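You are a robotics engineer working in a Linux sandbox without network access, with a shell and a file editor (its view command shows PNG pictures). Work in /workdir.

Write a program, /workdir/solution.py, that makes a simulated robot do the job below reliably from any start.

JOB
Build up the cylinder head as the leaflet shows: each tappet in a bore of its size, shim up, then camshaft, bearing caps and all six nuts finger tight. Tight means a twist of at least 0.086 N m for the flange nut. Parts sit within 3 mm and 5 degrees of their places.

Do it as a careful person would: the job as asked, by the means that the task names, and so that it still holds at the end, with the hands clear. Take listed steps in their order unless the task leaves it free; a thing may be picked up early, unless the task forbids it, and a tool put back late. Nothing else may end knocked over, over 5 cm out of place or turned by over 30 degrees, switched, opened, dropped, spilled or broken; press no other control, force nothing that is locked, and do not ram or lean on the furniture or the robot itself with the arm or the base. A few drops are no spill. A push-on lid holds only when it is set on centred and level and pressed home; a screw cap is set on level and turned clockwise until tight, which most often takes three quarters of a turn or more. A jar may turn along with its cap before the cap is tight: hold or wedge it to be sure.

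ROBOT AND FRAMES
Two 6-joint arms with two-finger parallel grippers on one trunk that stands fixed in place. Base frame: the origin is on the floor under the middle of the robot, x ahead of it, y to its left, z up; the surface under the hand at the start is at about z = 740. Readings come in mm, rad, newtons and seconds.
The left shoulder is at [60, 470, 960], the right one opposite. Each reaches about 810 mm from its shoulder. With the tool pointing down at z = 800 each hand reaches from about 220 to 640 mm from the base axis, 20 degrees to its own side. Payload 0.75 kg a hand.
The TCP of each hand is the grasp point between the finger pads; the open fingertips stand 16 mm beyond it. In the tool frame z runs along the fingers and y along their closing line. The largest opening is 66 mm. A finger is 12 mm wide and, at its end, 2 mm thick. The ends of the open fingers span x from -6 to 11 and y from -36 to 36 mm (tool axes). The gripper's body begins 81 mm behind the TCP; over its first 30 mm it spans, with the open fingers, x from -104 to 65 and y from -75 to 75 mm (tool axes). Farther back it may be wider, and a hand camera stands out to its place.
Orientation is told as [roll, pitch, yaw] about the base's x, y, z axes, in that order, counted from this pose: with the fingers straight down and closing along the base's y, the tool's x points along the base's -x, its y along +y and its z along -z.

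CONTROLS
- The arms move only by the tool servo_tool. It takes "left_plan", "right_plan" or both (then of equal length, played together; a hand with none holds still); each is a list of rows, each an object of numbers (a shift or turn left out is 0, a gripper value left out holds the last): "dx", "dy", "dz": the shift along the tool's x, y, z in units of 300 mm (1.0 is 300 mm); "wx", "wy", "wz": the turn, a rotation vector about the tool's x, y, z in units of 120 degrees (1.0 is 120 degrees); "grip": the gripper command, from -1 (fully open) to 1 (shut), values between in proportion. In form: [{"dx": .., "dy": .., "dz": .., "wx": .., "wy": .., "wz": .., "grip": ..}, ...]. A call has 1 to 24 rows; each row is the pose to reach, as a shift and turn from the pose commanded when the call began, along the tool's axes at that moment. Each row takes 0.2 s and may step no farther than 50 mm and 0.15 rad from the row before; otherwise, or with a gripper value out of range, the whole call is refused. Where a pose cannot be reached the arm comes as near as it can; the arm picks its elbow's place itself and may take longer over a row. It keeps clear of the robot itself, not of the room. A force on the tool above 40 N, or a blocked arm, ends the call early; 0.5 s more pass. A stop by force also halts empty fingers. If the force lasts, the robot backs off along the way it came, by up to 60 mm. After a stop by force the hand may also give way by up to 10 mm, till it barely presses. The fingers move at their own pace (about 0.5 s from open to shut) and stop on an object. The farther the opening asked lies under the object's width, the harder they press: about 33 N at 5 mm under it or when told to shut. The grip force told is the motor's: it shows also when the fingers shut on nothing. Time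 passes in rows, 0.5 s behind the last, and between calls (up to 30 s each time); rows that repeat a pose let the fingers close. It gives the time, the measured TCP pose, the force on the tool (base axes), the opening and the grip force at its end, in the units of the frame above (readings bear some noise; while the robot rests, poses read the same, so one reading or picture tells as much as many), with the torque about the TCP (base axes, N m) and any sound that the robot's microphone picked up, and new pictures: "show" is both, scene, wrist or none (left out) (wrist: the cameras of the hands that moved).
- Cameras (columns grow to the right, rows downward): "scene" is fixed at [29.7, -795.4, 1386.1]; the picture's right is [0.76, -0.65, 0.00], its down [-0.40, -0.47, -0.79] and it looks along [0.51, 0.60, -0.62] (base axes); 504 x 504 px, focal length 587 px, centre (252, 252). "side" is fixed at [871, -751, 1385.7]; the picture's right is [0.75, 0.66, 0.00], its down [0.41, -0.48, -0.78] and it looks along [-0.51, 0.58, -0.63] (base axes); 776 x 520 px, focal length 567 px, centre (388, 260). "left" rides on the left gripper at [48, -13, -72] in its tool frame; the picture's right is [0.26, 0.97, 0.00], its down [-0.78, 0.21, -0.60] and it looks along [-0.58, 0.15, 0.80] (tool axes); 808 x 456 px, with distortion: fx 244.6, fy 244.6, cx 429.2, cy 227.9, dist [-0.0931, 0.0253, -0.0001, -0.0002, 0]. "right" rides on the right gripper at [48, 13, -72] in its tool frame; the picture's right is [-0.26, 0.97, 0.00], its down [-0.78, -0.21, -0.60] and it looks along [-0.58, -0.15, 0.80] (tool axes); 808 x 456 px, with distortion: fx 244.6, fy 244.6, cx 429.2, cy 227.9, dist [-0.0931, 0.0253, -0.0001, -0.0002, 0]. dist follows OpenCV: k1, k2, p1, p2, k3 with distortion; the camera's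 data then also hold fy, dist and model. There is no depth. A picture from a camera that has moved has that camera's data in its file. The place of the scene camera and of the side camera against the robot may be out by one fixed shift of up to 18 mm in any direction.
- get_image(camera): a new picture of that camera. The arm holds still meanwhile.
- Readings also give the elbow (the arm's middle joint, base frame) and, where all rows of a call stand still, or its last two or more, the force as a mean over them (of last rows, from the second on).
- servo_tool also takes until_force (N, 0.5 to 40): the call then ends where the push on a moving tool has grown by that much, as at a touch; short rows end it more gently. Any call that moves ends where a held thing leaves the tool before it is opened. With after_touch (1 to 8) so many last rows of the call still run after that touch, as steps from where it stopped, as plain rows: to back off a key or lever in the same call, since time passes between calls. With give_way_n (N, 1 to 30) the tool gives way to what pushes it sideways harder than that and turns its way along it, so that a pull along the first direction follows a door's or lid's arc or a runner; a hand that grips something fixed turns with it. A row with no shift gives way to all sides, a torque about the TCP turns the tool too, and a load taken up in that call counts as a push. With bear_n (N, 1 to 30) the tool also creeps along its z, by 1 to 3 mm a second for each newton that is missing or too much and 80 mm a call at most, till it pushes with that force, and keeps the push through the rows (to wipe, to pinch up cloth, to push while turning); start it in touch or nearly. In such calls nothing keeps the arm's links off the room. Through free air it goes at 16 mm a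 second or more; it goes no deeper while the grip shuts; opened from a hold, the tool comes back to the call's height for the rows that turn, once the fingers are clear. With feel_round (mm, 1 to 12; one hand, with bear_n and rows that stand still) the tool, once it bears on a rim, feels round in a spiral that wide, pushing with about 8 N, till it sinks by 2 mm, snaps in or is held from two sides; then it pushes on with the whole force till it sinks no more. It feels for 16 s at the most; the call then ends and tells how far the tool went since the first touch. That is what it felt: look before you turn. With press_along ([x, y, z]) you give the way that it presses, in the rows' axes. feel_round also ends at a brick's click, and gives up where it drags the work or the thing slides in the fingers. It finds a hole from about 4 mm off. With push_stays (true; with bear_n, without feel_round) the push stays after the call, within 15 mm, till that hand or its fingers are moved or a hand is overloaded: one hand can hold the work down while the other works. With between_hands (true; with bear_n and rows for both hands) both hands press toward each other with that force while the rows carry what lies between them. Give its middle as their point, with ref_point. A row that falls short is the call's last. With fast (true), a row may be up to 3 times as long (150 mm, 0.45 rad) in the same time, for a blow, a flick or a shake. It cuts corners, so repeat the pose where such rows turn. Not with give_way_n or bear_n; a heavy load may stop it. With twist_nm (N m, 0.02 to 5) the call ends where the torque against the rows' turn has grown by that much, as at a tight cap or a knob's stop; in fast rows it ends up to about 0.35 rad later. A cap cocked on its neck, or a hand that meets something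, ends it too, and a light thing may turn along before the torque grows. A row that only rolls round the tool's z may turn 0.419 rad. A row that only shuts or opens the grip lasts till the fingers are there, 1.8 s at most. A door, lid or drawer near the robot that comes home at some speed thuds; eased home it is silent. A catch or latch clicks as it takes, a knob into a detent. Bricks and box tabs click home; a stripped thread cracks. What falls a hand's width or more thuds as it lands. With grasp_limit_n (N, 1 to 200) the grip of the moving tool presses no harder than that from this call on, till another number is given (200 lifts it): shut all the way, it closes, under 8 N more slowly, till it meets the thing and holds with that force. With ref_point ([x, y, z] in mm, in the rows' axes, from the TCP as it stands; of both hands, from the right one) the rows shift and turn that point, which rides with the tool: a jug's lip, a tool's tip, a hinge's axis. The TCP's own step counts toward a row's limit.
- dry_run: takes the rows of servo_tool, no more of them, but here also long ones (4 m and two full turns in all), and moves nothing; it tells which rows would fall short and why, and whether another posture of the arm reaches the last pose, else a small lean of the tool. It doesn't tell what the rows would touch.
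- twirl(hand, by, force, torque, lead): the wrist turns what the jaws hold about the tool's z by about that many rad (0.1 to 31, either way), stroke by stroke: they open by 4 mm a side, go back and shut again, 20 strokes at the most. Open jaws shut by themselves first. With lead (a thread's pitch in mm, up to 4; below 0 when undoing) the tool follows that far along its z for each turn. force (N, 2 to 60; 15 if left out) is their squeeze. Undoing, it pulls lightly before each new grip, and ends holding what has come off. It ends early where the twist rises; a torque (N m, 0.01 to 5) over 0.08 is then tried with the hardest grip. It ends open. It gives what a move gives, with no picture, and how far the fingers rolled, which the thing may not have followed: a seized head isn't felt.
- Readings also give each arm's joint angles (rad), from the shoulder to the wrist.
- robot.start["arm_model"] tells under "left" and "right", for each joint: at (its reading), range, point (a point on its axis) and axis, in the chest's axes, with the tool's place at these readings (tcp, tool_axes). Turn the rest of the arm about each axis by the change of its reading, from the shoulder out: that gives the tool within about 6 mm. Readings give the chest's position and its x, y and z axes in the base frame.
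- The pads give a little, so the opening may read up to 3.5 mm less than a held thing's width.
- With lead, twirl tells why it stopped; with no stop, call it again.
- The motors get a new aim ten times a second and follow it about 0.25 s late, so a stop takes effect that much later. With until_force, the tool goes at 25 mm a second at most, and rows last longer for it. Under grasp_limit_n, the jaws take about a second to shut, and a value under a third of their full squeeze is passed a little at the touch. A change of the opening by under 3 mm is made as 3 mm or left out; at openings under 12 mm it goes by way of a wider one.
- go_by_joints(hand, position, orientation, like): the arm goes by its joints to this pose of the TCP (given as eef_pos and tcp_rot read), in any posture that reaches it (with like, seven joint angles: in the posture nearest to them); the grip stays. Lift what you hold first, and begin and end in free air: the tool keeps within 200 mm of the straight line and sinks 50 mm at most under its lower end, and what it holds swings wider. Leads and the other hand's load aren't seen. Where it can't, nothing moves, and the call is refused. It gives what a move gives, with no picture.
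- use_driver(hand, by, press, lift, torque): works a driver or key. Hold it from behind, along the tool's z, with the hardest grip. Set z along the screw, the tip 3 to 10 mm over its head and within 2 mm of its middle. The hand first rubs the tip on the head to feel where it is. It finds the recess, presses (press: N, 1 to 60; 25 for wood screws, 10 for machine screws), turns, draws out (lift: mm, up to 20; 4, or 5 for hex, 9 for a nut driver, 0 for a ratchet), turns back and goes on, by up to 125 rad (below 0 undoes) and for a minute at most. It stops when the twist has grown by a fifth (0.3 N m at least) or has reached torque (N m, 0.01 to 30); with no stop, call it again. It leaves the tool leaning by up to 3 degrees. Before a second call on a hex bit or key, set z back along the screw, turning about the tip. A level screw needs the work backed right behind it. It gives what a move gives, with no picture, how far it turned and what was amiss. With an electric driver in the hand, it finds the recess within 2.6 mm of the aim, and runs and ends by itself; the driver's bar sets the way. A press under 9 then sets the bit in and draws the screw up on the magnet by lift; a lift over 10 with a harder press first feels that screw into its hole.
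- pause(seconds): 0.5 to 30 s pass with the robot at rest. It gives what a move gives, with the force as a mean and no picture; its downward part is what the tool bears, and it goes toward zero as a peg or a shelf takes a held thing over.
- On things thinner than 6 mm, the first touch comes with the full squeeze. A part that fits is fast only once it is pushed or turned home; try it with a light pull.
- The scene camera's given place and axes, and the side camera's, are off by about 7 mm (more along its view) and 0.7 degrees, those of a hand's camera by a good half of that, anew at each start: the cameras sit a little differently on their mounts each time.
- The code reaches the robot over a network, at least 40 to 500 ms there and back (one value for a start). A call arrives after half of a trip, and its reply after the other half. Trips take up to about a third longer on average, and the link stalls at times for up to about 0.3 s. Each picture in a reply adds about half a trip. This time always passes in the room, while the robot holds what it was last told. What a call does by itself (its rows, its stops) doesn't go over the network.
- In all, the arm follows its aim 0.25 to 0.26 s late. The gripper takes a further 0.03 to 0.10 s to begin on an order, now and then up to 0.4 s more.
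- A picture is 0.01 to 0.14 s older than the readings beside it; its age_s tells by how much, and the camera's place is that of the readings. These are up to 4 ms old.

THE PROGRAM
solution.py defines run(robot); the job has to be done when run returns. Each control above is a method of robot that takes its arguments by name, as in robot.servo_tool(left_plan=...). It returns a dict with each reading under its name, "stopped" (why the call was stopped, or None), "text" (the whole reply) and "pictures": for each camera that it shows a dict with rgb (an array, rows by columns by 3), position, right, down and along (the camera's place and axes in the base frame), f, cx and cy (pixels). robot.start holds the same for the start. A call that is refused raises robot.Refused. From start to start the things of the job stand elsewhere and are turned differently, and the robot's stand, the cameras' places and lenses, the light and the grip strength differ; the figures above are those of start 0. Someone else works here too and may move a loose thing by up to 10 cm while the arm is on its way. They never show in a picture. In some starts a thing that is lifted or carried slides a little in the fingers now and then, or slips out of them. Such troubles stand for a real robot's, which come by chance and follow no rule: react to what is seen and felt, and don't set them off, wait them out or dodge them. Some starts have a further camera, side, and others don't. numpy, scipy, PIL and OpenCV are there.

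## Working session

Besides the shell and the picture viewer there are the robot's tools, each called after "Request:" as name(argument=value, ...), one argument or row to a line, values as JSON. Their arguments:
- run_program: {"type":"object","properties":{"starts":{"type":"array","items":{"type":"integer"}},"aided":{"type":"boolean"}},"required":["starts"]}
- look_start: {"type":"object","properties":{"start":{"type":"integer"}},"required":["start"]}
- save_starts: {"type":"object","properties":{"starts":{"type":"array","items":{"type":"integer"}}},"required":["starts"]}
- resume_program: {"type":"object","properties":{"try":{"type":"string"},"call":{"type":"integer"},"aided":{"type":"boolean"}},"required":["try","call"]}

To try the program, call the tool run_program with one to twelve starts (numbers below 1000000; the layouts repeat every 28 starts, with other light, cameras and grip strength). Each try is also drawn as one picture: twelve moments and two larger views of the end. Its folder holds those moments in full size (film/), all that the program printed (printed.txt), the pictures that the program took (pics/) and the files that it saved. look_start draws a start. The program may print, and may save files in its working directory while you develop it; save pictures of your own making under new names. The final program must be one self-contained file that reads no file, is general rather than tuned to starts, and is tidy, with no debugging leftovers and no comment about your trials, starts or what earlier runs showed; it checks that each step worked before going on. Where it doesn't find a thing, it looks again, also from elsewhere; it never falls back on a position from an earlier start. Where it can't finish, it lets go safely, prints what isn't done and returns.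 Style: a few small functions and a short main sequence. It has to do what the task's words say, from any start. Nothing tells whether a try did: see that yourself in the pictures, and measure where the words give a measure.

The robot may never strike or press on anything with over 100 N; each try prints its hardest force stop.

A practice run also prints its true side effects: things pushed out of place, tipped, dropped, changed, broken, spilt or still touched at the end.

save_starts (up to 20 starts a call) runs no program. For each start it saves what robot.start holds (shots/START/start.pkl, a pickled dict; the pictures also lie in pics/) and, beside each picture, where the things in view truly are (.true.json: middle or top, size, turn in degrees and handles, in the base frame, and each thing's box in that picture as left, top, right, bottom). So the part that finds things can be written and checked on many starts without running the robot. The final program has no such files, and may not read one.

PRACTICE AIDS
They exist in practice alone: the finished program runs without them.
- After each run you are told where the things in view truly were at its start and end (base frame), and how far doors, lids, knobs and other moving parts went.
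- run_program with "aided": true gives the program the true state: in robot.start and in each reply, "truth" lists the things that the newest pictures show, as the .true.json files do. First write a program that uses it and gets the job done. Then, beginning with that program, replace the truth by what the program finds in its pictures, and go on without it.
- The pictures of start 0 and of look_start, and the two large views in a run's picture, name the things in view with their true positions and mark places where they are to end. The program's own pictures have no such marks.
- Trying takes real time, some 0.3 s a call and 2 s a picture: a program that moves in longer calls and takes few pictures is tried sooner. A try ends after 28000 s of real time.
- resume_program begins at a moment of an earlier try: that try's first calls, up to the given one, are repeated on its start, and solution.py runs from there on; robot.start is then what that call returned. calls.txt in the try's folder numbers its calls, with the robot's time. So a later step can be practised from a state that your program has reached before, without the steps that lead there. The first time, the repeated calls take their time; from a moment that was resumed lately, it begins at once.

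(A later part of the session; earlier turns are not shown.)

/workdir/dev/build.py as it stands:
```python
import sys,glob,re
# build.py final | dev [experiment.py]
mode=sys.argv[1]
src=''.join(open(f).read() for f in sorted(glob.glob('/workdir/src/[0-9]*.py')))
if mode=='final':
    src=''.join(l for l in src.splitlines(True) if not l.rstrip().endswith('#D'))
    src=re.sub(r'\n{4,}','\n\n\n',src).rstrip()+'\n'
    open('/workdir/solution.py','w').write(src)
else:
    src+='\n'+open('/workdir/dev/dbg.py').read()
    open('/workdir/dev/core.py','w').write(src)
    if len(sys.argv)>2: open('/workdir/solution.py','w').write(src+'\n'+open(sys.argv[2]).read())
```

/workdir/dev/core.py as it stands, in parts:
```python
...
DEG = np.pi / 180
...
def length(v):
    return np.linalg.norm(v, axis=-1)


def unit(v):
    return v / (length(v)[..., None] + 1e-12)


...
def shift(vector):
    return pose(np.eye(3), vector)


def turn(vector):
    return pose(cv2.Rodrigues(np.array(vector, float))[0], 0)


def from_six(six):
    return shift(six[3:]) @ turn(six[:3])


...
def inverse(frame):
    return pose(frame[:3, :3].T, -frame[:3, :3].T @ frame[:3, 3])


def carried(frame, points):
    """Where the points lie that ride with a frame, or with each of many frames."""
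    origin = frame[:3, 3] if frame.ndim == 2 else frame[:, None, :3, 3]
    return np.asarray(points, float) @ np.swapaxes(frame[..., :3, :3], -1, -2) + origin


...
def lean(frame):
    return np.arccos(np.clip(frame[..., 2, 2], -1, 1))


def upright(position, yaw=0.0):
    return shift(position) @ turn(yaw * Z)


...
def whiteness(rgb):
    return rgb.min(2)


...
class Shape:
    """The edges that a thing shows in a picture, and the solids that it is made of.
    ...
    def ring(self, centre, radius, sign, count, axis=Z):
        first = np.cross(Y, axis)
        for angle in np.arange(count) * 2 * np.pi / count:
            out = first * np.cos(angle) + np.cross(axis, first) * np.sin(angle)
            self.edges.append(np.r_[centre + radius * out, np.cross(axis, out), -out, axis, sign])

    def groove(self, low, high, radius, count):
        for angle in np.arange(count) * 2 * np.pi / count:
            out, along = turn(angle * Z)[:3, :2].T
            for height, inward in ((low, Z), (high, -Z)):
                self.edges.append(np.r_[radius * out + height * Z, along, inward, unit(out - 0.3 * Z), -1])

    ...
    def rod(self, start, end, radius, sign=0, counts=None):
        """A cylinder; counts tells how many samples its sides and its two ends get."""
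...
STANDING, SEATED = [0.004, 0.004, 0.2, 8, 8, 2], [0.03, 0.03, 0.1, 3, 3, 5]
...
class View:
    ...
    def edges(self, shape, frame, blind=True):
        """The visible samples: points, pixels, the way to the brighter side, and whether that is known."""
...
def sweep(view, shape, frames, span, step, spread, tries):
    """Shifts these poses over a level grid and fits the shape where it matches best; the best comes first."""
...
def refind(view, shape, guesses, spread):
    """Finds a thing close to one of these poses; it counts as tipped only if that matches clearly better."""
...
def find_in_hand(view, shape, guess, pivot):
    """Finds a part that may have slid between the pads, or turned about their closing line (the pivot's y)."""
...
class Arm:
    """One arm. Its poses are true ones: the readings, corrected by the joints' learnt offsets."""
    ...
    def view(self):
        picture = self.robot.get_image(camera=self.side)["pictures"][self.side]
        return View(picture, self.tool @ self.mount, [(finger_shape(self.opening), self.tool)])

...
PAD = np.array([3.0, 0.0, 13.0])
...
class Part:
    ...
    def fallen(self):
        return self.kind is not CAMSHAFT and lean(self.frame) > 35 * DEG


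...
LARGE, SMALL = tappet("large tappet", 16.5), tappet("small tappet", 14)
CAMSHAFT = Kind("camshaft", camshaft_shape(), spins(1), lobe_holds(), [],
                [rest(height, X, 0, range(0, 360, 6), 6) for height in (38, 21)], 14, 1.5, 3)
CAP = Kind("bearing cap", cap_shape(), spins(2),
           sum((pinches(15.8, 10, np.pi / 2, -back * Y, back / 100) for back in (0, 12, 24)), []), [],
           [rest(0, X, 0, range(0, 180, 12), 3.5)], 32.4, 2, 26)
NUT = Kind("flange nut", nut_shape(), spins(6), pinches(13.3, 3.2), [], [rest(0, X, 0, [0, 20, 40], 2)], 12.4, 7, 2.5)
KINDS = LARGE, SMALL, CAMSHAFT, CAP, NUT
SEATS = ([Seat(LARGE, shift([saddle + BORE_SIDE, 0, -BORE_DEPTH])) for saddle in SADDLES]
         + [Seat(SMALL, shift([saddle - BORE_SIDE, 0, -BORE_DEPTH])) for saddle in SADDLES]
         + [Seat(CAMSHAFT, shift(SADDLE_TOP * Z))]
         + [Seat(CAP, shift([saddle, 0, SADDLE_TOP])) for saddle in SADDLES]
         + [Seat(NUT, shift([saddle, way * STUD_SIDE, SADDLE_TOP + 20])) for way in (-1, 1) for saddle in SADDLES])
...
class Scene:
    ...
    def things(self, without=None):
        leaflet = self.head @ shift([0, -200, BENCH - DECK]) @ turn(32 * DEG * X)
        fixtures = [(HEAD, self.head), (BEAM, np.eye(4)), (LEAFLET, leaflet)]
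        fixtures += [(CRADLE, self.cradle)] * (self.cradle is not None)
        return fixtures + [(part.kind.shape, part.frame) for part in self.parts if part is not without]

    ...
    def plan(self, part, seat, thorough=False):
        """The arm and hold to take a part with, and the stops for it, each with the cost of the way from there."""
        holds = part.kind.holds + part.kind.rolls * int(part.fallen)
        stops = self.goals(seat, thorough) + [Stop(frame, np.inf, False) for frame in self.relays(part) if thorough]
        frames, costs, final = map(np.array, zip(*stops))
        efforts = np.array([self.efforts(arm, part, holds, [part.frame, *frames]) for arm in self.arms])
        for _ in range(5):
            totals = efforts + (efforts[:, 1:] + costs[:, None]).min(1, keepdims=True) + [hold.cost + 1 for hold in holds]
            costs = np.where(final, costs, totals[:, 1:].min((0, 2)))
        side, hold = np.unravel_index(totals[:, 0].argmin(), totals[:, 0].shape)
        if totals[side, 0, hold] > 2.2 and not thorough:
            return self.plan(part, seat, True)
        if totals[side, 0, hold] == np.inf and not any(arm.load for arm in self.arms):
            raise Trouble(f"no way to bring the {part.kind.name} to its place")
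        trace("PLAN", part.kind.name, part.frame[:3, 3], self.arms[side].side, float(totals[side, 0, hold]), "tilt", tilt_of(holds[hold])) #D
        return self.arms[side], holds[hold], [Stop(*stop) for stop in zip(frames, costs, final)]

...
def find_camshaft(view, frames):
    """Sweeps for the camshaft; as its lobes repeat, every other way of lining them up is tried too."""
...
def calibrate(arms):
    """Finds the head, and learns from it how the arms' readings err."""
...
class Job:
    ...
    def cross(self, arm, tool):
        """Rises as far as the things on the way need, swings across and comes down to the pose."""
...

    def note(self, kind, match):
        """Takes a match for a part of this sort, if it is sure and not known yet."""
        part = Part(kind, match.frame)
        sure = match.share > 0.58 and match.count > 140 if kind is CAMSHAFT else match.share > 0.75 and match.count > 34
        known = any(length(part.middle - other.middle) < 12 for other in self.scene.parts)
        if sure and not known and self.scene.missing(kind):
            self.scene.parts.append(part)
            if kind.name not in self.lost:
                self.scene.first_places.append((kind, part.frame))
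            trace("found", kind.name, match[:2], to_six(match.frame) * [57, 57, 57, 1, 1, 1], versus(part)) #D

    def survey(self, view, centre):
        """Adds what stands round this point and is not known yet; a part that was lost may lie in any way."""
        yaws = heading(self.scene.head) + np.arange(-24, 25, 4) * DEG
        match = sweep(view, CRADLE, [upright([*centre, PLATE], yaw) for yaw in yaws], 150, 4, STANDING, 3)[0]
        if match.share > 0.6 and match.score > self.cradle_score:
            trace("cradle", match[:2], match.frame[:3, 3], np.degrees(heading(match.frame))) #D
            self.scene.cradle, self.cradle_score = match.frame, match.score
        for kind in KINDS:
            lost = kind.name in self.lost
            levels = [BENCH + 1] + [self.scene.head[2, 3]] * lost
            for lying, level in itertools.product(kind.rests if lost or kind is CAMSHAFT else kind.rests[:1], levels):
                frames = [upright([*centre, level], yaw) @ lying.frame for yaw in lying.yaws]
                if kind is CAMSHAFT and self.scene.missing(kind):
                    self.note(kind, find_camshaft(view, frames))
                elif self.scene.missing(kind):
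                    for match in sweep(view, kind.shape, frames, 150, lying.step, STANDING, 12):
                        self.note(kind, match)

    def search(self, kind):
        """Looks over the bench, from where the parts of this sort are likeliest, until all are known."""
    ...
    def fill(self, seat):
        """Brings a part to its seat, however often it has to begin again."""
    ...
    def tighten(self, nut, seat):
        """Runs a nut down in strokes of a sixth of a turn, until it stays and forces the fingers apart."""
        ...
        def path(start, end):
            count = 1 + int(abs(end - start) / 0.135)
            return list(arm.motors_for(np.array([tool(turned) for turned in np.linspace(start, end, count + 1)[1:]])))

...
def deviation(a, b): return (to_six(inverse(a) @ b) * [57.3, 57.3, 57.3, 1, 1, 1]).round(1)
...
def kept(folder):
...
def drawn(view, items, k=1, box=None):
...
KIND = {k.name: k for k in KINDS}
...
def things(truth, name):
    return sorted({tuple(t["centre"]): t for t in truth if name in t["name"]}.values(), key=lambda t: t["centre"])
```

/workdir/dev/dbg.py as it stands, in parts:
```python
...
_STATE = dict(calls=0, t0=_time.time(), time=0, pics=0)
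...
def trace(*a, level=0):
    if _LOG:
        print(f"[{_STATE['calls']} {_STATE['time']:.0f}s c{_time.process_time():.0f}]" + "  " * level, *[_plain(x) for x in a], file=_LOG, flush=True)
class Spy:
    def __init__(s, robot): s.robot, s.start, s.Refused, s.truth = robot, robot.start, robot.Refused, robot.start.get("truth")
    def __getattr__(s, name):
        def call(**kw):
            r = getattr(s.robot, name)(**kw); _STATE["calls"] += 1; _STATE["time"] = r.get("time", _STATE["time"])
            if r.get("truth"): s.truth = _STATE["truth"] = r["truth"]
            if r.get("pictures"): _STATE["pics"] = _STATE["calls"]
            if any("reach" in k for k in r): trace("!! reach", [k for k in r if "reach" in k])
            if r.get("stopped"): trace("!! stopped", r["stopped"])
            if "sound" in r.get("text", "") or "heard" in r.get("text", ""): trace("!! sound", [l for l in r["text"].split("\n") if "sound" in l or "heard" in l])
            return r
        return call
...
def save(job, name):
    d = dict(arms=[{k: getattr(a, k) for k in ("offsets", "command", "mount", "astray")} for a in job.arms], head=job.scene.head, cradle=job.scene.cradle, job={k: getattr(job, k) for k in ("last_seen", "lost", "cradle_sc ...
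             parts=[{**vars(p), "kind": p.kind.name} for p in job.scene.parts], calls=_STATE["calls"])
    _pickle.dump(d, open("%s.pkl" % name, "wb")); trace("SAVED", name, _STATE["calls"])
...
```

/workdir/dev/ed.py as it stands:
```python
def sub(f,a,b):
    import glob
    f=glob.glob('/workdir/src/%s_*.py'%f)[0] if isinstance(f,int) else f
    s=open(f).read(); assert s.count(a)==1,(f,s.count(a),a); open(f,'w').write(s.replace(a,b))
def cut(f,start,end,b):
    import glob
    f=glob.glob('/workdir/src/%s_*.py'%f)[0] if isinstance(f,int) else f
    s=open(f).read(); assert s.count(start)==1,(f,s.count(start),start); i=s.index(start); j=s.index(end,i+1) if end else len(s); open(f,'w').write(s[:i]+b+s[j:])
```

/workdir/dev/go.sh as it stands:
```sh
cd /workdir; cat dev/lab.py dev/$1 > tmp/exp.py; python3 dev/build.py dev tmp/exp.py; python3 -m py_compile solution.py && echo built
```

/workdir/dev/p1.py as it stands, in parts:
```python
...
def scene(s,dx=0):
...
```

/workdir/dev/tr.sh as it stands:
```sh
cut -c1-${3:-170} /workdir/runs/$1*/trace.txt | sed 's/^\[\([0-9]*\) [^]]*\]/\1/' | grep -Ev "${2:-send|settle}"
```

```bash
cd /workdir/dev; python3 - <<'E'
from ed import *
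sub(5,'return self.kind is not CAMSHAFT and lean(self.frame) > 35 * DEG','return self.kind is not CAMSHAFT and bool(lean(self.frame) > 35 * DEG)')
sub(6,'part.kind.rolls * int(part.fallen)','part.kind.rolls * part.fallen')
E
python3 build.py dev; (python3 p1.py 24 0 1 > /workdir/tmp/p1a.txt &  python3 p1.py 16 21 23 >/workdir/tmp/p1b.txt; wait); cat /workdir/tmp/p1?.txt
cat > /workdir/tmp/a.py <<'E'
import sys,glob,time; sys.path.insert(0,'/workdir/dev')
from core import *
for run,calls in (('022_start24',(221,243,247,268,282,296,316,359,364)),('022_start7',(227,244,427,430))):
  for v in kept('/workdir/runs/'+run):
    d=v.info
    if d['call'] in calls and d['kind']:
        K=KIND[d['kind']];v.blinds=[b for b in v.blinds if b[0] is not K.shape];t=time.time()
        G=d['guess']
        m=find_in_hand(v,K.shape,G,inverse(G)@d['tool']@shift(PAD)) if d['tag']=='hand' else refind(v,K.shape,[G],STANDING)
        print(run,d['call'],d['tag'],m.count,round(m.share,2),deviation(G,m.frame),'lean',np.degrees(lean(m.frame)).round(1),round(time.time()-t,2))
E
python3 /workdir/tmp/a.py
```

```text
24 [ 450. -160.] r35 l40 l-20 l20dr-5 l20dr-5 l20dr15 r0[10,10] r5 r5 r0 r-5R0 r-10R0 r20R10 r-10R0 r-15R0 r-10R0 138s
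0 [ 500. -160.] r35 l20dr-10 l30 l20dr10 l20dr-10 l20dr20 r0[20,20] r5 r10 r10 r0R0 r10R5 r20R20 r0R0 r-5R0 r15R10 153s
1 [ 400. -110.] l45 l-20 l-10 l-5dr-5 l-5dr-5 l0dr15 r-180[7,10]/120 r5 r-15 r-15 r-15R0 r-10R0 r-20R15 r-15R0 r-20R0 r-15R5 64s
16 [ 550. -110.] r-35 l50 l-30 l20dr-30 l20dr-30 l20dr-30 r0[20,20] r5 r10 r45(0.7) r20R15 r20R20 r35R40 r-10R0 r15R15 r-25R30 122s
21 [600.  40.] l50 l-30 l-20 l-35dr-30 l35/7 l20/7 l15[25,25] r35 r-15cl40 r0cl20 r40R45 r55L50 r-10cl25L30 r30R30 r45L35 r-10cl20L20 47s
23 [600. -61.] l-35dr30/14 l50 l-30 l35dr30 l-35dr30 l35dr45 r10[31,31](3.1) r20 r30 r10cl40 r25R25 r35R45 r55L50 r20R20 r25R30 r45L35 119s
022_start24 243 hand 35 0.49 [ 0.5 -2.3  0.  -1.4  0.3  2.5] lean 2.3 0.14
022_start24 247 hand 43 0.6 [ 0.1 -8.5 -0.   5.1 -0.1 -1.5] lean 8.3 0.12
022_start24 268 hand 73 0.85 [ 0.2 15.4  0.4 -3.4 -0.5 -2. ] lean 17.3 0.13
022_start24 282 hand 77 0.9 [ 1.2 19.   0.5 -3.2 -0.5 -0.6] lean 18.9 0.12
022_start24 296 hand 73 0.85 [ 1.5 19.3  0.6 -3.4 -0.5  1. ] lean 20.0 0.13
022_start24 316 hand 83 0.92 [ 2.2 28.4  0.7 -4.2 -0.3 -1.2] lean 28.3 0.12
022_start24 359 inspect 40 0.56 [-0.  -0.   0.5 -0.7  0.2  0.9] lean 0.9 0.16
022_start24 364 locate 67 0.76 [ 1.1 24.6 -1.3 -4.5 -0.2 -5.8] lean 25.5 0.16
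022_start7 227 hand 85 0.97 [-0.3  0.1 -0.   1.  -0.4 -0.9] lean 0.2 0.12
022_start7 244 hand 85 0.97 [-0.6 -0.4 -0.   1.3 -0.6 -0.9] lean 0.1 0.12
022_start7 427 locate 72 1.0 [ 0.   0.   0.  -1.2  1.  -0.6] lean 0.0 0.05
022_start7 430 locate 60 0.83 [-0.  -0.  -0.   0.   0.3  4.6] lean 0.0 0.15
```

```bash
cd /workdir/dev; cat > /workdir/tmp/a.py <<'E'
import sys,glob,time; sys.path.insert(0,'/workdir/dev')
from core import *
ims=[]
for run,calls in (('022_start24',(233,236,240,243,247,359)),):
  for v in kept('/workdir/runs/'+run):
    d=v.info
    if d['call'] in calls and d['kind']:
        K=KIND[d['kind']];v.blinds=[b for b in v.blinds if b[0] is not K.shape];t=time.time()
        G=d['guess']
        m=find_in_hand(v,K.shape,G,inverse(G)@d['tool']@shift(PAD)) if d['tag']=='hand' else refind(v,K.shape,[G],STANDING)
        print(run,d['call'],d['tag'],m.count,round(m.share,2),deviation(G,m.frame),'lean',np.degrees(lean(m.frame)).round(1),[ (t['centre'],t['tilt']) for t in things(d['truth'],'small') if t['centre'][2]>800])
        ims.append(drawn(v,[(K.shape,m.frame)],3,(carried(m.frame,K.shape.middle),70)))
cv2.imwrite('/workdir/tmp/z.png',np.vstack([np.hstack(ims[:3]),np.hstack(ims[3:6])]))
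E
python3 /workdir/tmp/a.py
```

```text
022_start24 233 locate 59 0.82 [ 0.   0.   0.   3.9  1.1 -0.2] lean 0.0 [([419.0, -37.0, 827.0], 0)]
022_start24 236 locate 58 0.81 [ 0.   0.  -0.  -0.   0.4 -0.4] lean 0.1 [([419.0, -37.0, 827.0], 0)]
022_start24 240 locate 58 0.81 [ 0.   0.  -0.   0.4 -0.2 -1.2] lean 0.1 [([419.0, -37.0, 827.0], 0)]
022_start24 243 hand 35 0.49 [ 0.5 -2.3  0.  -1.4  0.3  2.5] lean 2.3 [([418.0, -37.0, 859.0], 0)]
022_start24 247 hand 43 0.6 [ 0.1 -8.5 -0.   5.1 -0.1 -1.5] lean 8.3 [([450.0, -281.0, 848.0], 2)]
022_start24 359 inspect 40 0.56 [-0.  -0.   0.5 -0.7  0.2  0.9] lean 0.9 [([449.0, -281.0, 822.0], 25)]
```

View /workdir/tmp/z.png

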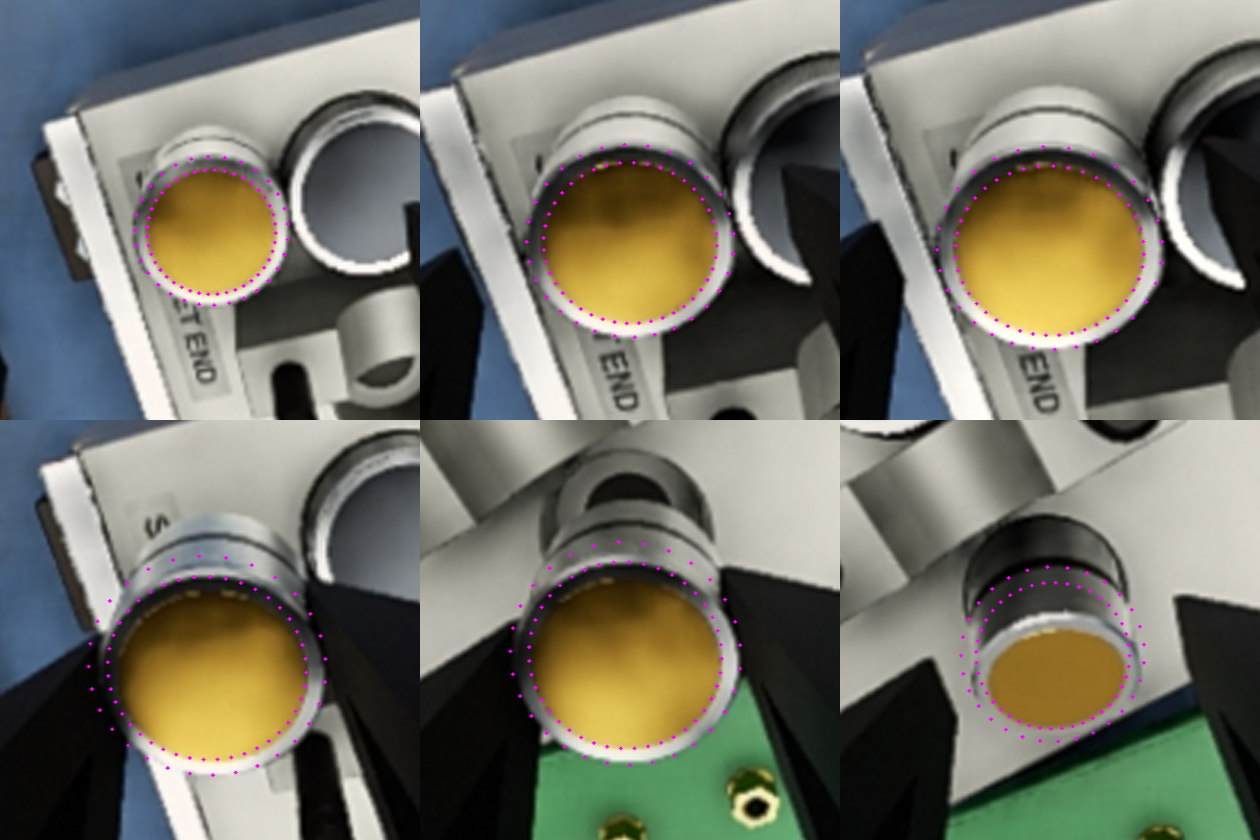

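```bash
cd /workdir/dev; cat > /workdir/tmp/a.py <<'E'
import sys,glob,time; sys.path.insert(0,'/workdir/dev')
from core import *
V=[]
for run in ('022_start24','022_start7','022_start0','022_start16'):
  for v in kept('/workdir/runs/'+run):
    d=v.info
    if d['call']<450 and d['kind']:
        K=KIND[d['kind']];v.blinds=[b for b in v.blinds if b[0] is not K.shape]
        c=carried(d['frame'],K.shape.middle);t=min(things(d['truth'],K.name),key=lambda t:length(c-t['centre']))
        if length(c-t['centre'])<12: V.append((run,v,t))
def mk(R,col,osign,face,no=30):
    s=Shape(col);s.rod(0*Z,27*Z,R);s.ring(27*Z,R-.4,osign,no);s.ring(27*Z,R-2.62,-1,42)
    for a in np.arange(30)*2*np.pi/30:
        out,al=turn(a*Z)[:3,:2].T
        for h,i in ((12,Z),(15,-Z)): s.edges.append(np.r_[R*out+h*Z,al,i,unit(out-face*Z),-1])
    return s
def lg(rgb): return 60*np.log(rgb.min(2)+20)
def lg2(rgb): return 50*np.log(rgb.min(2)+8)
print(len(V))
for name,args in dict(old=(whiteness,1,.3),g15=(whiteness,1,.15),log=(lg,1,.15),log8=(lg2,1,.15),log8u=(lg2,0,.15),log8n=(lg2,1,.15,0)).items():
    S={LARGE.name:mk(16.5,*args),SMALL.name:mk(14,*args)};rng=np.random.default_rng(0);out=[]
    for run,v,t in V[::2]:
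        d=v.info;sh=S[d['kind']];F=d['frame'];ms=[]
        pv=inverse(F)@d['tool']@shift(PAD)
        for k in range(2):
            if d['tag']=='hand': G=F@pv@from_six(rng.normal(size=6)*[0,.05,0,1.5,.3,1.5])@inverse(pv);m=find_in_hand(v,sh,G,pv)
            else: G=shift(rng.normal(size=3)*2)@upright(F[:3,3]);m=refind(v,sh,[G],STANDING)
            ms.append(m)
        out.append([min(m.share for m in ms),length(carried(ms[0].frame,13.5*Z)-carried(ms[1].frame,13.5*Z)),max(abs(np.degrees(lean(m.frame))-t['tilt']) for m in ms),d['call'],int(run[9:])])
    o=np.array(out)
    print(name,'share',np.percentile(o[:,0],[0,5,20,50]).round(2),'repeat',np.percentile(o[:,1],[50,90,97,100]).round(2),'tilt err',np.percentile(o[:,2],[50,90,97,100]).round(1),[(int(r[4]),int(r[3])) for r in o if r[2]>5],flush=True)
E
python3 /workdir/tmp/a.py
```

```text
222
old share [0.5  0.72 0.82 0.91] repeat [0.06 0.24 2.5  6.5 ] tilt err [ 0.1  0.9  6.4 27.9] [(24, 105), (24, 240), (24, 247), (7, 126)]
g15 share [0.5  0.72 0.82 0.91] repeat [0.06 0.31 1.53 4.5 ] tilt err [ 0.2  0.9  3.4 23.7] [(24, 240), (24, 247), (7, 126)]
log share [0.56 0.72 0.79 0.88] repeat [0.08 0.29 0.69 3.66] tilt err [0.2 1.  2.2 5.1] [(24, 247)]
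log8 share [0.47 0.67 0.78 0.86] repeat [0.08 0.47 0.86 3.31] tilt err [0.2 1.2 3.2 5.4] [(24, 247), (0, 315)]
log8u share [0.47 0.67 0.8  0.9 ] repeat [0.08 0.43 0.84 1.32] tilt err [0.2 1.4 3.2 7.6] [(24, 247), (0, 138), (0, 315)]
log8n share [0.29 0.77 0.87 1.  ] repeat [ 0.09  0.42  1.22 12.7 ] tilt err [ 0.2  1.1  1.9 32.9] [(24, 240), (24, 247)]
```

```bash
cd /workdir/dev; python3 - <<'E'
from ed import *
sub(2,'    return rgb.min(2)\n','    """Measured by ratios, so that steel shows the same edges whatever it mirrors."""\n    return 60 * np.log(rgb.min(2) + 20)\n')
sub(2,'unit(out - 0.3 * Z)','unit(out - 0.15 * Z)')
E
python3 build.py dev; cat > /workdir/tmp/a.py <<'E'
import sys,glob,time; sys.path.insert(0,'/workdir/dev')
from core import *
R={}
for run in ('022_start24','022_start7','022_start0','022_start16'):
  n=0
  for v in kept('/workdir/runs/'+run):
    d=v.info
    if d['tag']=='survey' and n<24:
        n+=1;c=d['more']['centre'][:2];v.blinds=v.blinds[:2]
        for K in (LARGE,SMALL,CAP,NUT):
          for lev in (741,d['head'][2,3]) if n%3==0 else (741,):
            r=K.rests[0]
            for m in sweep(v,K.shape,[upright([*c,lev],y) for y in r.yaws],150,r.step,STANDING,12):
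                if m.count<=34: continue
                mid=carried(m.frame,K.shape.middle);T=things(d['truth'],K.name)
                e=min([length(mid-t['centre']) for t in T]+[99])
                R.setdefault((K.name,bool(e<12)),[]).append((round(float(m.share),2),int(m.count),int(mid[2]),run[9:],d['call']))
for k in sorted(R):
    a=sorted(R[k]);print(k,len(a),(a[:4],a[len(a)//5],a[len(a)//2]) if k[1] else a[-6:])
E
python3 /workdir/tmp/a.py
```

```text
('bearing cap', False) 66 [(0.56, 49, 752, '24', 373), (0.57, 50, 751, '24', 369), (0.57, 50, 751, '24', 373), (0.57, 50, 752, '24', 393), (0.58, 51, 752, '24', 47), (0.59, 52, 752, '24', 47)]
('bearing cap', True) 68 ([(0.45, 40, 752, '7', 61), (0.47, 41, 753, '24', 47), (0.48, 42, 750, '7', 61), (0.48, 42, 753, '24', 393)], (0.52, 46, 752, '7', 63), (0.75, 66, 753, '0', 51))
('flange nut', False) 6 [(0.58, 35, 747, '24', 397), (0.6, 36, 747, '7', 48), (0.65, 39, 746, '0', 388), (0.67, 40, 747, '0', 404), (0.72, 43, 747, '0', 47), (0.92, 55, 746, '0', 47)]
('flange nut', True) 107 ([(0.58, 35, 747, '7', 67), (0.6, 36, 747, '7', 65), (0.62, 37, 746, '24', 409), (0.62, 37, 746, '7', 73)], (0.78, 38, 746, '24', 401), (0.98, 59, 747, '0', 45))
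('large tappet', False) 11 [(0.4, 38, 753, '16', 243), (0.4, 38, 754, '16', 215), (0.42, 40, 825, '16', 221), (0.48, 46, 825, '24', 43), (0.53, 49, 826, '7', 42), (0.55, 53, 824, '7', 48)]
('large tappet', True) 20 ([(0.52, 45, 756, '0', 40), (0.53, 46, 756, '0', 40), (0.71, 68, 815, '16', 221), (0.76, 55, 753, '0', 40)], (0.8, 65, 812, '16', 204), (0.98, 90, 756, '16', 40))
('small tappet', False) 28 [(0.55, 45, 755, '7', 56), (0.57, 55, 832, '16', 212), (0.6, 56, 831, '0', 364), (0.74, 67, 835, '16', 204), (0.74, 71, 835, '16', 221), (0.97, 70, 833, '24', 395)]
('small tappet', True) 39 ([(0.43, 40, 754, '0', 40), (0.45, 35, 757, '7', 38), (0.47, 43, 755, '0', 40), (0.47, 44, 753, '0', 40)], (0.51, 42, 756, '0', 38), (0.96, 88, 755, '16', 40))
```

```bash
cd /workdir/dev; python3 - <<'E'
from ed import *
sub(7,'''    def note(self, kind, match):
        """Takes a match for a part of this sort, if it is sure and not known yet."""
        part = Part(kind, match.frame)
''','''    def note(self, view, kind, match):
        """Takes a match for a part of this sort, if it is sure and not in line with one that is known."""
        part, eye = Part(kind, match.frame), view.camera[:3, 3]
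''')
sub(7,'known = any(length(part.middle - other.middle) < 12 for other in self.scene.parts)','known = any(length(np.cross(other.middle - eye, unit(part.middle - eye))) < 10 for other in self.scene.parts)')
sub(7,'self.note(kind, find_camshaft(view, frames))','self.note(view, kind, find_camshaft(view, frames))')
sub(7,'''                        self.note(kind, match)
''','''                        if -18 < match.frame[2, 3] - frames[0][2, 3] < 14:
                            self.note(view, kind, match)
''')
E
cat > /workdir/tmp/a.py <<'E'
import sys,glob,time; sys.path.insert(0,'/workdir/dev')
from core import *
for v in kept('/workdir/runs/022_start0'):
    d=v.info
    if d['call']==47:
        c=d['more']['centre'][:2];v.blinds=v.blinds[:2];K=NUT;r=K.rests[0]
        for m in sweep(v,K.shape,[upright([*c,741],y) for y in r.yaws],150,r.step,STANDING,12)[:8]: print(m[:2],m.frame[:3,3])
        print([t['centre'] for t in things(d['truth'],'nut')])
E
python3 build.py dev; python3 /workdir/tmp/a.py; cat > y1.py <<'E'
def run(robot):
    robot=Spy(robot);arms=Arm(robot,'left'),Arm(robot,'right')
    job=Job(arms,calibrate(arms))
    try:
        for kind in KINDS: job.search(kind)
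        save(job,'found')
        for i,seat in enumerate(SEATS[:LAST]):
            part=job.fill(seat);save(job,'seat%d'%i)
            if seat.kind is NUT: trace('height',job.tighten(part,seat));save(job,'tight%d'%i)
    except (Trouble,SystemExit) as t: trace('END',t)
LAST=11
_STATE.update(most=8,last=800)
E
sed -i 's/^    def __getattr__(s, name):/    def __getattr__(s, name):\n        if _STATE["calls"] > _STATE.get("last", 1e9) + 100: raise SystemExit("too many calls")/' dbg.py; sh go.sh y1.py
```

```text
(np.int64(60), np.float64(1.0)) [ 459.11 -479.22  741.26]
(np.int64(60), np.float64(1.0)) [ 473.09 -422.65  741.29]
(np.int64(60), np.float64(1.0)) [ 487.28 -366.07  741.14]
(np.int64(57), np.float64(0.95)) [ 517.84 -433.93  741.36]
(np.int64(55), np.float64(0.9166666666666666)) [ 507.82 -436.7   740.99]
(np.int64(51), np.float64(0.85)) [ 503.91 -490.19  741.52]
(np.int64(43), np.float64(0.7166666666666667)) [ 464.59 -425.78  740.51]
(np.int64(43), np.float64(0.7166666666666667)) [ 478.02 -371.55  741.24]
[[461.0, -481.0, 750.0], [475.0, -424.0, 750.0], [490.0, -368.0, 750.0], [506.0, -492.0, 750.0], [520.0, -436.0, 750.0], [534.0, -379.0, 750.0]]
built
```

Request:
run_program(
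  starts=[24,0,7,16],
  aided=true,
)

```text
start 24: the program ran to its end; ended at 1081 s after 658 calls; force stops 0; side effects: none; picture: runs/023_start24/film.png
truly, at the start (base frame, mm): large tappet middle [446.0, 215.0, 757.0], turned -78.0 degrees; small tappet middle [461.0, 146.0, 757.0], turned -78.0 degrees; large tappet middle [400.0, 133.0, 757.0], turned -78.0 degrees; small tappet middle [507.0, 227.0, 757.0], turned -78.0 degrees; large tappet middle [386.0, 202.0, 757.0], turned -78.0 degrees; small tappet middle [521.0, 159.0, 757.0], turned -78.0 degrees; camshaft middle [284.0, -154.0, 780.0], turned -103.0 degrees; bearing cap middle [513.0, -390.0, 754.0], turned -95.0 degrees; bearing cap middle [508.0, -447.0, 754.0], turned -95.0 degrees; bearing cap middle [503.0, -505.0, 754.0], turned -95.0 degrees; flange nut middle [434.0, -383.0, 750.0], turned -95.0 degrees; flange nut middle [388.0, -379.0, 750.0], turned -95.0 degrees; flange nut middle [429.0, -440.0, 750.0], turned -95.0 degrees; flange nut middle [383.0, -436.0, 750.0], turned -95.0 degrees; flange nut middle [424.0, -498.0, 750.0], turned -95.0 degrees; flange nut middle [378.0, -494.0, 750.0], turned -95.0 degrees
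truly, at the end (base frame, mm): large tappet middle [450.0, -42.0, 811.0], turned -45.0 degrees; small tappet middle [450.0, -278.0, 811.0], turned -127.0 degrees; large tappet middle [450.0, -226.0, 811.0], turned 150.0 degrees; small tappet middle [450.0, -94.0, 811.0], turned -67.0 degrees; large tappet middle [450.0, -134.0, 811.0], turned -32.0 degrees; small tappet middle [450.0, -186.0, 811.0], turned -78.0 degrees; camshaft middle [450.0, -142.0, 842.0], turned -90.0 degrees; bearing cap middle [451.0, -251.0, 852.0], turned -90.0 degrees; bearing cap middle [450.0, -161.0, 853.0], turned -90.0 degrees; bearing cap middle [450.0, -68.0, 853.0], turned -90.0 degrees; flange nut middle [473.0, -252.0, 868.0], turned 19.0 degrees; flange nut middle [388.0, -379.0, 750.0], turned -95.0 degrees; flange nut middle [429.0, -440.0, 750.0], turned -95.0 degrees; flange nut middle [383.0, -436.0, 750.0], turned -95.0 degrees; flange nut middle [424.0, -498.0, 750.0], turned -95.0 degrees; flange nut middle [378.0, -494.0, 750.0], turned -95.0 degrees

start 0: the program ran to its end; ended at 1577 s after 804 calls; force stops 0; side effects: none; picture: runs/023_start0/film.png
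truly, at the start (base frame, mm): large tappet middle [434.0, 218.0, 757.0], turned -73.0 degrees; small tappet middle [455.0, 152.0, 757.0], turned -73.0 degrees; large tappet middle [396.0, 133.0, 757.0], turned -73.0 degrees; small tappet middle [493.0, 237.0, 757.0], turned -73.0 degrees; large tappet middle [375.0, 200.0, 757.0], turned -73.0 degrees; small tappet middle [514.0, 170.0, 757.0], turned -73.0 degrees; camshaft middle [334.0, -122.0, 780.0], turned -93.0 degrees; bearing cap middle [611.0, -399.0, 754.0], turned -104.0 degrees; bearing cap middle [597.0, -455.0, 754.0], turned -104.0 degrees; bearing cap middle [583.0, -511.0, 754.0], turned -104.0 degrees; flange nut middle [534.0, -379.0, 750.0], turned -104.0 degrees; flange nut middle [490.0, -368.0, 750.0], turned -104.0 degrees; flange nut middle [520.0, -436.0, 750.0], turned -104.0 degrees; flange nut middle [475.0, -424.0, 750.0], turned -104.0 degrees; flange nut middle [506.0, -492.0, 750.0], turned -104.0 degrees; flange nut middle [461.0, -481.0, 750.0], turned -104.0 degrees
truly, at the end (base frame, mm): large tappet middle [434.0, 218.0, 757.0], turned -73.0 degrees; small tappet middle [455.0, 152.0, 757.0], turned -73.0 degrees; large tappet middle [500.0, -226.0, 811.0], turned 134.0 degrees; small tappet middle [493.0, 237.0, 757.0], turned -73.0 degrees; large tappet middle [500.0, -134.0, 811.0], turned 27.0 degrees; small tappet middle [514.0, 170.0, 757.0], turned -73.0 degrees; camshaft middle [334.0, -122.0, 780.0], turned -93.0 degrees; bearing cap middle [611.0, -399.0, 754.0], turned -104.0 degrees; bearing cap middle [597.0, -455.0, 754.0], turned -104.0 degrees; bearing cap middle [583.0, -511.0, 754.0], turned -104.0 degrees; flange nut middle [534.0, -379.0, 750.0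], turned -104.0 degrees; flange nut middle [490.0, -368.0, 750.0], turned -104.0 degrees; flange nut middle [520.0, -436.0, 750.0], turned -104.0 degrees; flange nut middle [475.0, -424.0, 750.0], turned -104.0 degrees; flange nut middle [506.0, -492.0, 750.0], turned -104.0 degrees; flange nut middle [461.0, -481.0, 750.0], turned -104.0 degrees

start 7: the program ran to its end; ended at 1654 s after 901 calls; force stops 0; side effects: none; picture: runs/023_start7/film.png
truly, at the start (base frame, mm): large tappet middle [388.0, 378.0, 757.0], turned -80.0 degrees; small tappet middle [401.0, 309.0, 757.0], turned -80.0 degrees; large tappet middle [340.0, 298.0, 757.0], turned -80.0 degrees; small tappet middle [449.0, 389.0, 757.0], turned -80.0 degrees; large tappet middle [327.0, 367.0, 757.0], turned -80.0 degrees; small tappet middle [462.0, 320.0, 757.0], turned -80.0 degrees; camshaft middle [365.0, 62.0, 780.0], turned -89.0 degrees; bearing cap middle [527.0, -175.0, 754.0], turned -72.0 degrees; bearing cap middle [546.0, -230.0, 754.0], turned -72.0 degrees; bearing cap middle [564.0, -285.0, 754.0], turned -72.0 degrees; flange nut middle [452.0, -200.0, 750.0], turned -72.0 degrees; flange nut middle [409.0, -215.0, 750.0], turned -72.0 degrees; flange nut middle [471.0, -255.0, 750.0], turned -72.0 degrees; flange nut middle [427.0, -270.0, 750.0], turned -72.0 degrees; flange nut middle [489.0, -310.0, 750.0], turned -72.0 degrees; flange nut middle [445.0, -325.0, 750.0], turned -72.0 degrees
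truly, at the end (base frame, mm): large tappet middle [500.0, 66.0, 811.0], turned 31.0 degrees; small tappet middle [500.0, -78.0, 811.0], turned -151.0 degrees; large tappet middle [500.0, -26.0, 811.0], turned 151.0 degrees; small tappet middle [500.0, 106.0, 811.0], turned 174.0 degrees; large tappet middle [500.0, 158.0, 811.0], turned 30.0 degrees; small tappet middle [500.0, 14.0, 811.0], turned -127.0 degrees; camshaft middle [500.0, 59.0, 842.0], turned -90.0 degrees; bearing cap middle [500.0, -51.0, 853.0], turned -90.0 degrees; bearing cap middle [546.0, -230.0, 754.0], turned -72.0 degrees; bearing cap middle [564.0, -285.0, 754.0], turned -72.0 degrees; flange nut middle [452.0, -200.0, 750.0], turned -72.0 degrees; flange nut middle [409.0, -215.0, 750.0], turned -72.0 degrees; flange nut middle [471.0, -255.0, 750.0], turned -72.0 degrees; flange nut middle [427.0, -270.0, 750.0], turned -72.0 degrees; flange nut middle [489.0, -310.0, 750.0], turned -72.0 degrees; flange nut middle [445.0, -325.0, 750.0], turned -72.0 degrees

start 16: the program ran to its end; ended at 1192 s after 695 calls; force stops 0; side effects: none; picture: runs/023_start16/film.png
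truly, at the start (base frame, mm): large tappet middle [451.0, 213.0, 757.0], turned -72.0 degrees; small tappet middle [473.0, 147.0, 757.0], turned -72.0 degrees; large tappet middle [415.0, 127.0, 757.0], turned -72.0 degrees; small tappet middle [510.0, 233.0, 757.0], turned -72.0 degrees; large tappet middle [393.0, 194.0, 757.0], turned -72.0 degrees; small tappet middle [532.0, 166.0, 757.0], turned -72.0 degrees; camshaft middle [392.0, -115.0, 780.0], turned -86.0 degrees; bearing cap middle [533.0, -384.0, 754.0], turned -78.0 degrees; bearing cap middle [545.0, -441.0, 754.0], turned -78.0 degrees; bearing cap middle [557.0, -498.0, 754.0], turned -78.0 degrees; flange nut middle [456.0, -400.0, 750.0], turned -78.0 degrees; flange nut middle [411.0, -410.0, 750.0], turned -78.0 degrees; flange nut middle [468.0, -457.0, 750.0], turned -78.0 degrees; flange nut middle [423.0, -466.0, 750.0], turned -78.0 degrees; flange nut middle [479.0, -514.0, 750.0], turned -78.0 degrees; flange nut middle [434.0, -523.0, 750.0], turned -78.0 degrees
truly, at the end (base frame, mm): large tappet middle [550.0, -84.0, 811.0], turned -47.0 degrees; small tappet middle [550.0, -228.0, 811.0], turned 125.0 degrees; large tappet middle [550.0, -176.0, 811.0], turned -173.0 degrees; small tappet middle [550.0, -44.0, 811.0], turned -91.0 degrees; large tappet middle [550.0, 8.0, 811.0], turned -23.0 degrees; small tappet middle [550.0, -136.0, 811.0], turned 0.0 degrees; camshaft middle [550.0, -91.0, 842.0], turned -90.0 degrees; bearing cap middle [550.0, -203.0, 852.0], turned -90.0 degrees; bearing cap middle [550.0, -110.0, 853.0], turned -90.0 degrees; bearing cap middle [550.0, -18.0, 853.0], turned -90.0 degrees; flange nut middle [573.0, -202.0, 868.0], turned -159.0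 degrees; flange nut middle [411.0, -410.0, 750.0], turned -78.0 degrees; flange nut middle [468.0, -457.0, 750.0], turned -78.0 degrees; flange nut middle [423.0, -466.0, 750.0], turned -78.0 degrees; flange nut middle [479.0, -514.0, 750.0], turned -78.0 degrees; flange nut middle [434.0, -523.0, 750.0], turned -78.0 degrees
```

```bash
cd /workdir; cat > dev/br.sh <<'E'
# brief trace: sh br.sh RUN from to [extra-exclude]
sh /workdir/dev/tr.sh $1 "^[0-9]* *(send|before|find_head|cross|centre|lower |cradle|locate|in hand|head |shut|mount|offsets|SAVED|grasp|found${4:+|$4})" 400 | awk -v a=${2:-0} -v b=${3:-99999} '$1>=a && $1<=b' | sed 's/TRUE \[\([^]]*\)\] yaw [^ ]* tilt \([^ ]*\) off.*/T[\1] \2/; s/\.0\([],]\)/\1/g; s/stopped in row.*hand): //; s/; the commanded.*//' | cut -c1-120
E
sh dev/br.sh 023_start0 | head -40; echo; sh dev/tr.sh 023_start0 "send|cross" 130 | grep -E "found|LOST" | tail -12;  echo; sh dev/br.sh 023_start7 | tail -42
```

```text
371 PLAN large tappet [390.3 134.2 740.8] right 1.73 tilt 35
387 STOP seat [494.9 -223.9 803.4] lean 0.0 hand 35.0
401 lowered [0 -0.2 -0 -0.2 0.4 -0.4]
404 inspect (74, 0.99) [0 0.4 -0 -0.4 -0.2 -0.5] T[500, -226, 811] 0
518 PLAN large tappet [368.2 203.3 741.8] left 2.44 tilt 20
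533 STOP relay [461.5 -32.1 810.7] lean 0.0 hand 20.0
546 lowered [-0.4 -0.2 -0.7 -0.4 -0.3 1]
660 PLAN large tappet [460.9 -32.8 811.2] right 1.22 tilt -5
672 STOP seat [494.7 -131.9 803.4] lean 0.0 hand 5.0
686 lowered [0.5 -0.5 -0.2 -0.1 -0.1 -0.2]
689 inspect (65, 0.9) [0.2 -0.2 14.7 0.2 -0 -0.8] T[500, -134, 811] 0
803 TROUBLE no large tappet was found
804 END too many troubles

121 found flange nut (60, 1.0) [-0 -0 17.7 458.3 -479.7 741.1] TRUE [461.0, -481.0, 750.0] yaw -104.0 tilt 0 off [-2.7 
121 found flange nut (59, 0.98) [-0 -0 19.7 503 -490.5 741.3] TRUE [506.0, -492.0, 750.0] yaw -104.0 tilt 0 off [-3.   
121 found flange nut (58, 0.97) [-0 -0 18.3 472.3 -422.9 741.2] TRUE [475.0, -424.0, 750.0] yaw -104.0 tilt 0 off [-2.7
121 found flange nut (57, 0.95) [0 -0 18.5 486.1 -366.4 741.4] TRUE [490.0, -368.0, 750.0] yaw -104.0 tilt 0 off [-3.9 
121 found flange nut (48, 0.8) [-0 -0 19.3 517.2 -434.3 741.3] TRUE [520.0, -436.0, 750.0] yaw -104.0 tilt 0 off [-2.8 
121 found flange nut (47, 0.78) [-0 -0 18.2 531.3 -377.5 741.4] TRUE [534.0, -379.0, 750.0] yaw -104.0 tilt 0 off [-2.7
125 found bearing cap (70, 0.8) [-0.1 -0 75.6 577 -507.3 743.4] TRUE [583.0, -511.0, 754.0] yaw -104.0 tilt 0 off [-6. 
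125 found bearing cap (67, 0.76) [-0 -0 75.7 604.4 -396 743.2] TRUE [611.0, -399.0, 754.0] yaw -104.0 tilt 0 off [-6.6 
133 found bearing cap (81, 0.92) [-0 0 75.7 592.6 -451.5 742.4] TRUE [597.0, -455.0, 754.0] yaw -104.0 tilt 0 off [-4.4
259 SAVED found 259
419 found large tappet (84, 0.89) [-0 0 -0 368.2 203.3 741.8] TRUE [375.0, 200.0, 757.0] yaw -73.0 tilt 0 off [-6.8  3.
803 TROUBLE no large tappet was found

232 lowered [-0.1 -0.4 -0 0.2 -0.3 0.3]
235 inspect (67, 0.93) [-0.1 0.4 0 -0.4 0.1 -0.1] T[500, 158, 811] 0
235 PLAN small tappet [405.8 305.6 740.6] left 2.41 tilt 20
253 STOP relay [468.3 -8.3 811.6] lean 0.0 hand 20.0
266 lowered [0.2 -0.7 0.1 -0.2 0.6 0.8]
268 PLAN small tappet [468.9 -7.5 812.6] right 1.22 tilt 20
284 STOP seat [501.2 -80.5 804.3] lean 0.0 hand 20.0
297 lowered [-0 0.2 0 -0.7 0.6 -0.8]
300 inspect (72, 0.95) [0.8 -0.8 -24.9 0.3 0.7 0.5] T[500, -78, 811] 0
300 PLAN small tappet [465.7 317.9 741.2] left 2.51 tilt 20
317 STOP relay [468.3 -8.3 811.6] lean 0.0 hand 20.0
330 lowered [0.3 -0.1 0.5 0.4 0 0.6]
332 PLAN small tappet [469 -8.2 812.3] right 1.31 tilt -20
350 STOP seat [501.3 11.5 804.3] lean 0.0 hand 20.0
366 lowered [0 -0.4 -0.1 -0.1 -0.3 -0]
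369 inspect (63, 0.88) [0.8 0.2 159.1 0.3 -0.1 -1] T[500, 14, 811] 0
369 PLAN small tappet [452.5 387.7 741.9] left 1.17 tilt -5
386 STOP seat [501.5 103.5 804.3] lean 0.0 hand 5.0
404 lowered [-0.1 -0 0.2 -0.2 0.1 -0.2]
407 inspect (68, 0.94) [0 -0 0 -0.1 -0 -0.5] T[500, 106, 811] 0
407 PLAN camshaft [367.4 41.7 779.3] left 1.23 tilt 0
422 !! stopped the arm was blocked
422 TROUBLE the arm was blocked
425 PLAN camshaft [354.4 59.7 804.4] left 1.21 tilt 0
425 STOP seat [501.4 37.6 842] lean 0.0 hand 20.0
466 lowered [-1.1 -0.1 0.4 -0.5 1.2 19]
466 TROUBLE the camshaft would not go down
467 PLAN camshaft [500.2 37.5 861] left 1.26 tilt 0
467 STOP seat [501.4 37.6 842] lean 0.0 hand 20.0
481 lowered [-1.2 -0.2 0.3 0.8 0.2 -1.1]
484 inspect (153, 0.73) [-1.5 -0.2 0.2 0.8 0.2 0.8] T[500, 59, 842] 1
579 PLAN bearing cap [528 -178.6 742.1] right 1.33 tilt 15
588 TROUBLE the fingers missed the bearing cap
683 PLAN bearing cap [526.9 -177.7 743.2] right 1.33 tilt 15
695 STOP seat [501.2 -54.4 842.5] lean 0.0 hand 15.0
715 lowered [-0.1 0.6 0.3 0.2 -0.8 1.6]
718 inspect (61, 0.87) [-0.1 0.1 -0.6 0.1 -1 1.8] T[500, -52, 853] 0
810 PLAN bearing cap [500.2 -54.5 842.3] right 1.35 tilt 20
823 STOP seat [501.2 -54.4 842.5] lean 0.0 hand 20.0
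839 lowered [1.3 1.2 0.7 -0 -0.9 0.5]
842 inspect (58, 0.84) [-0.1 -0.3 0 -0.7 -1.1 1.5] T[500, -51, 853] 0
901 END too many calls
```

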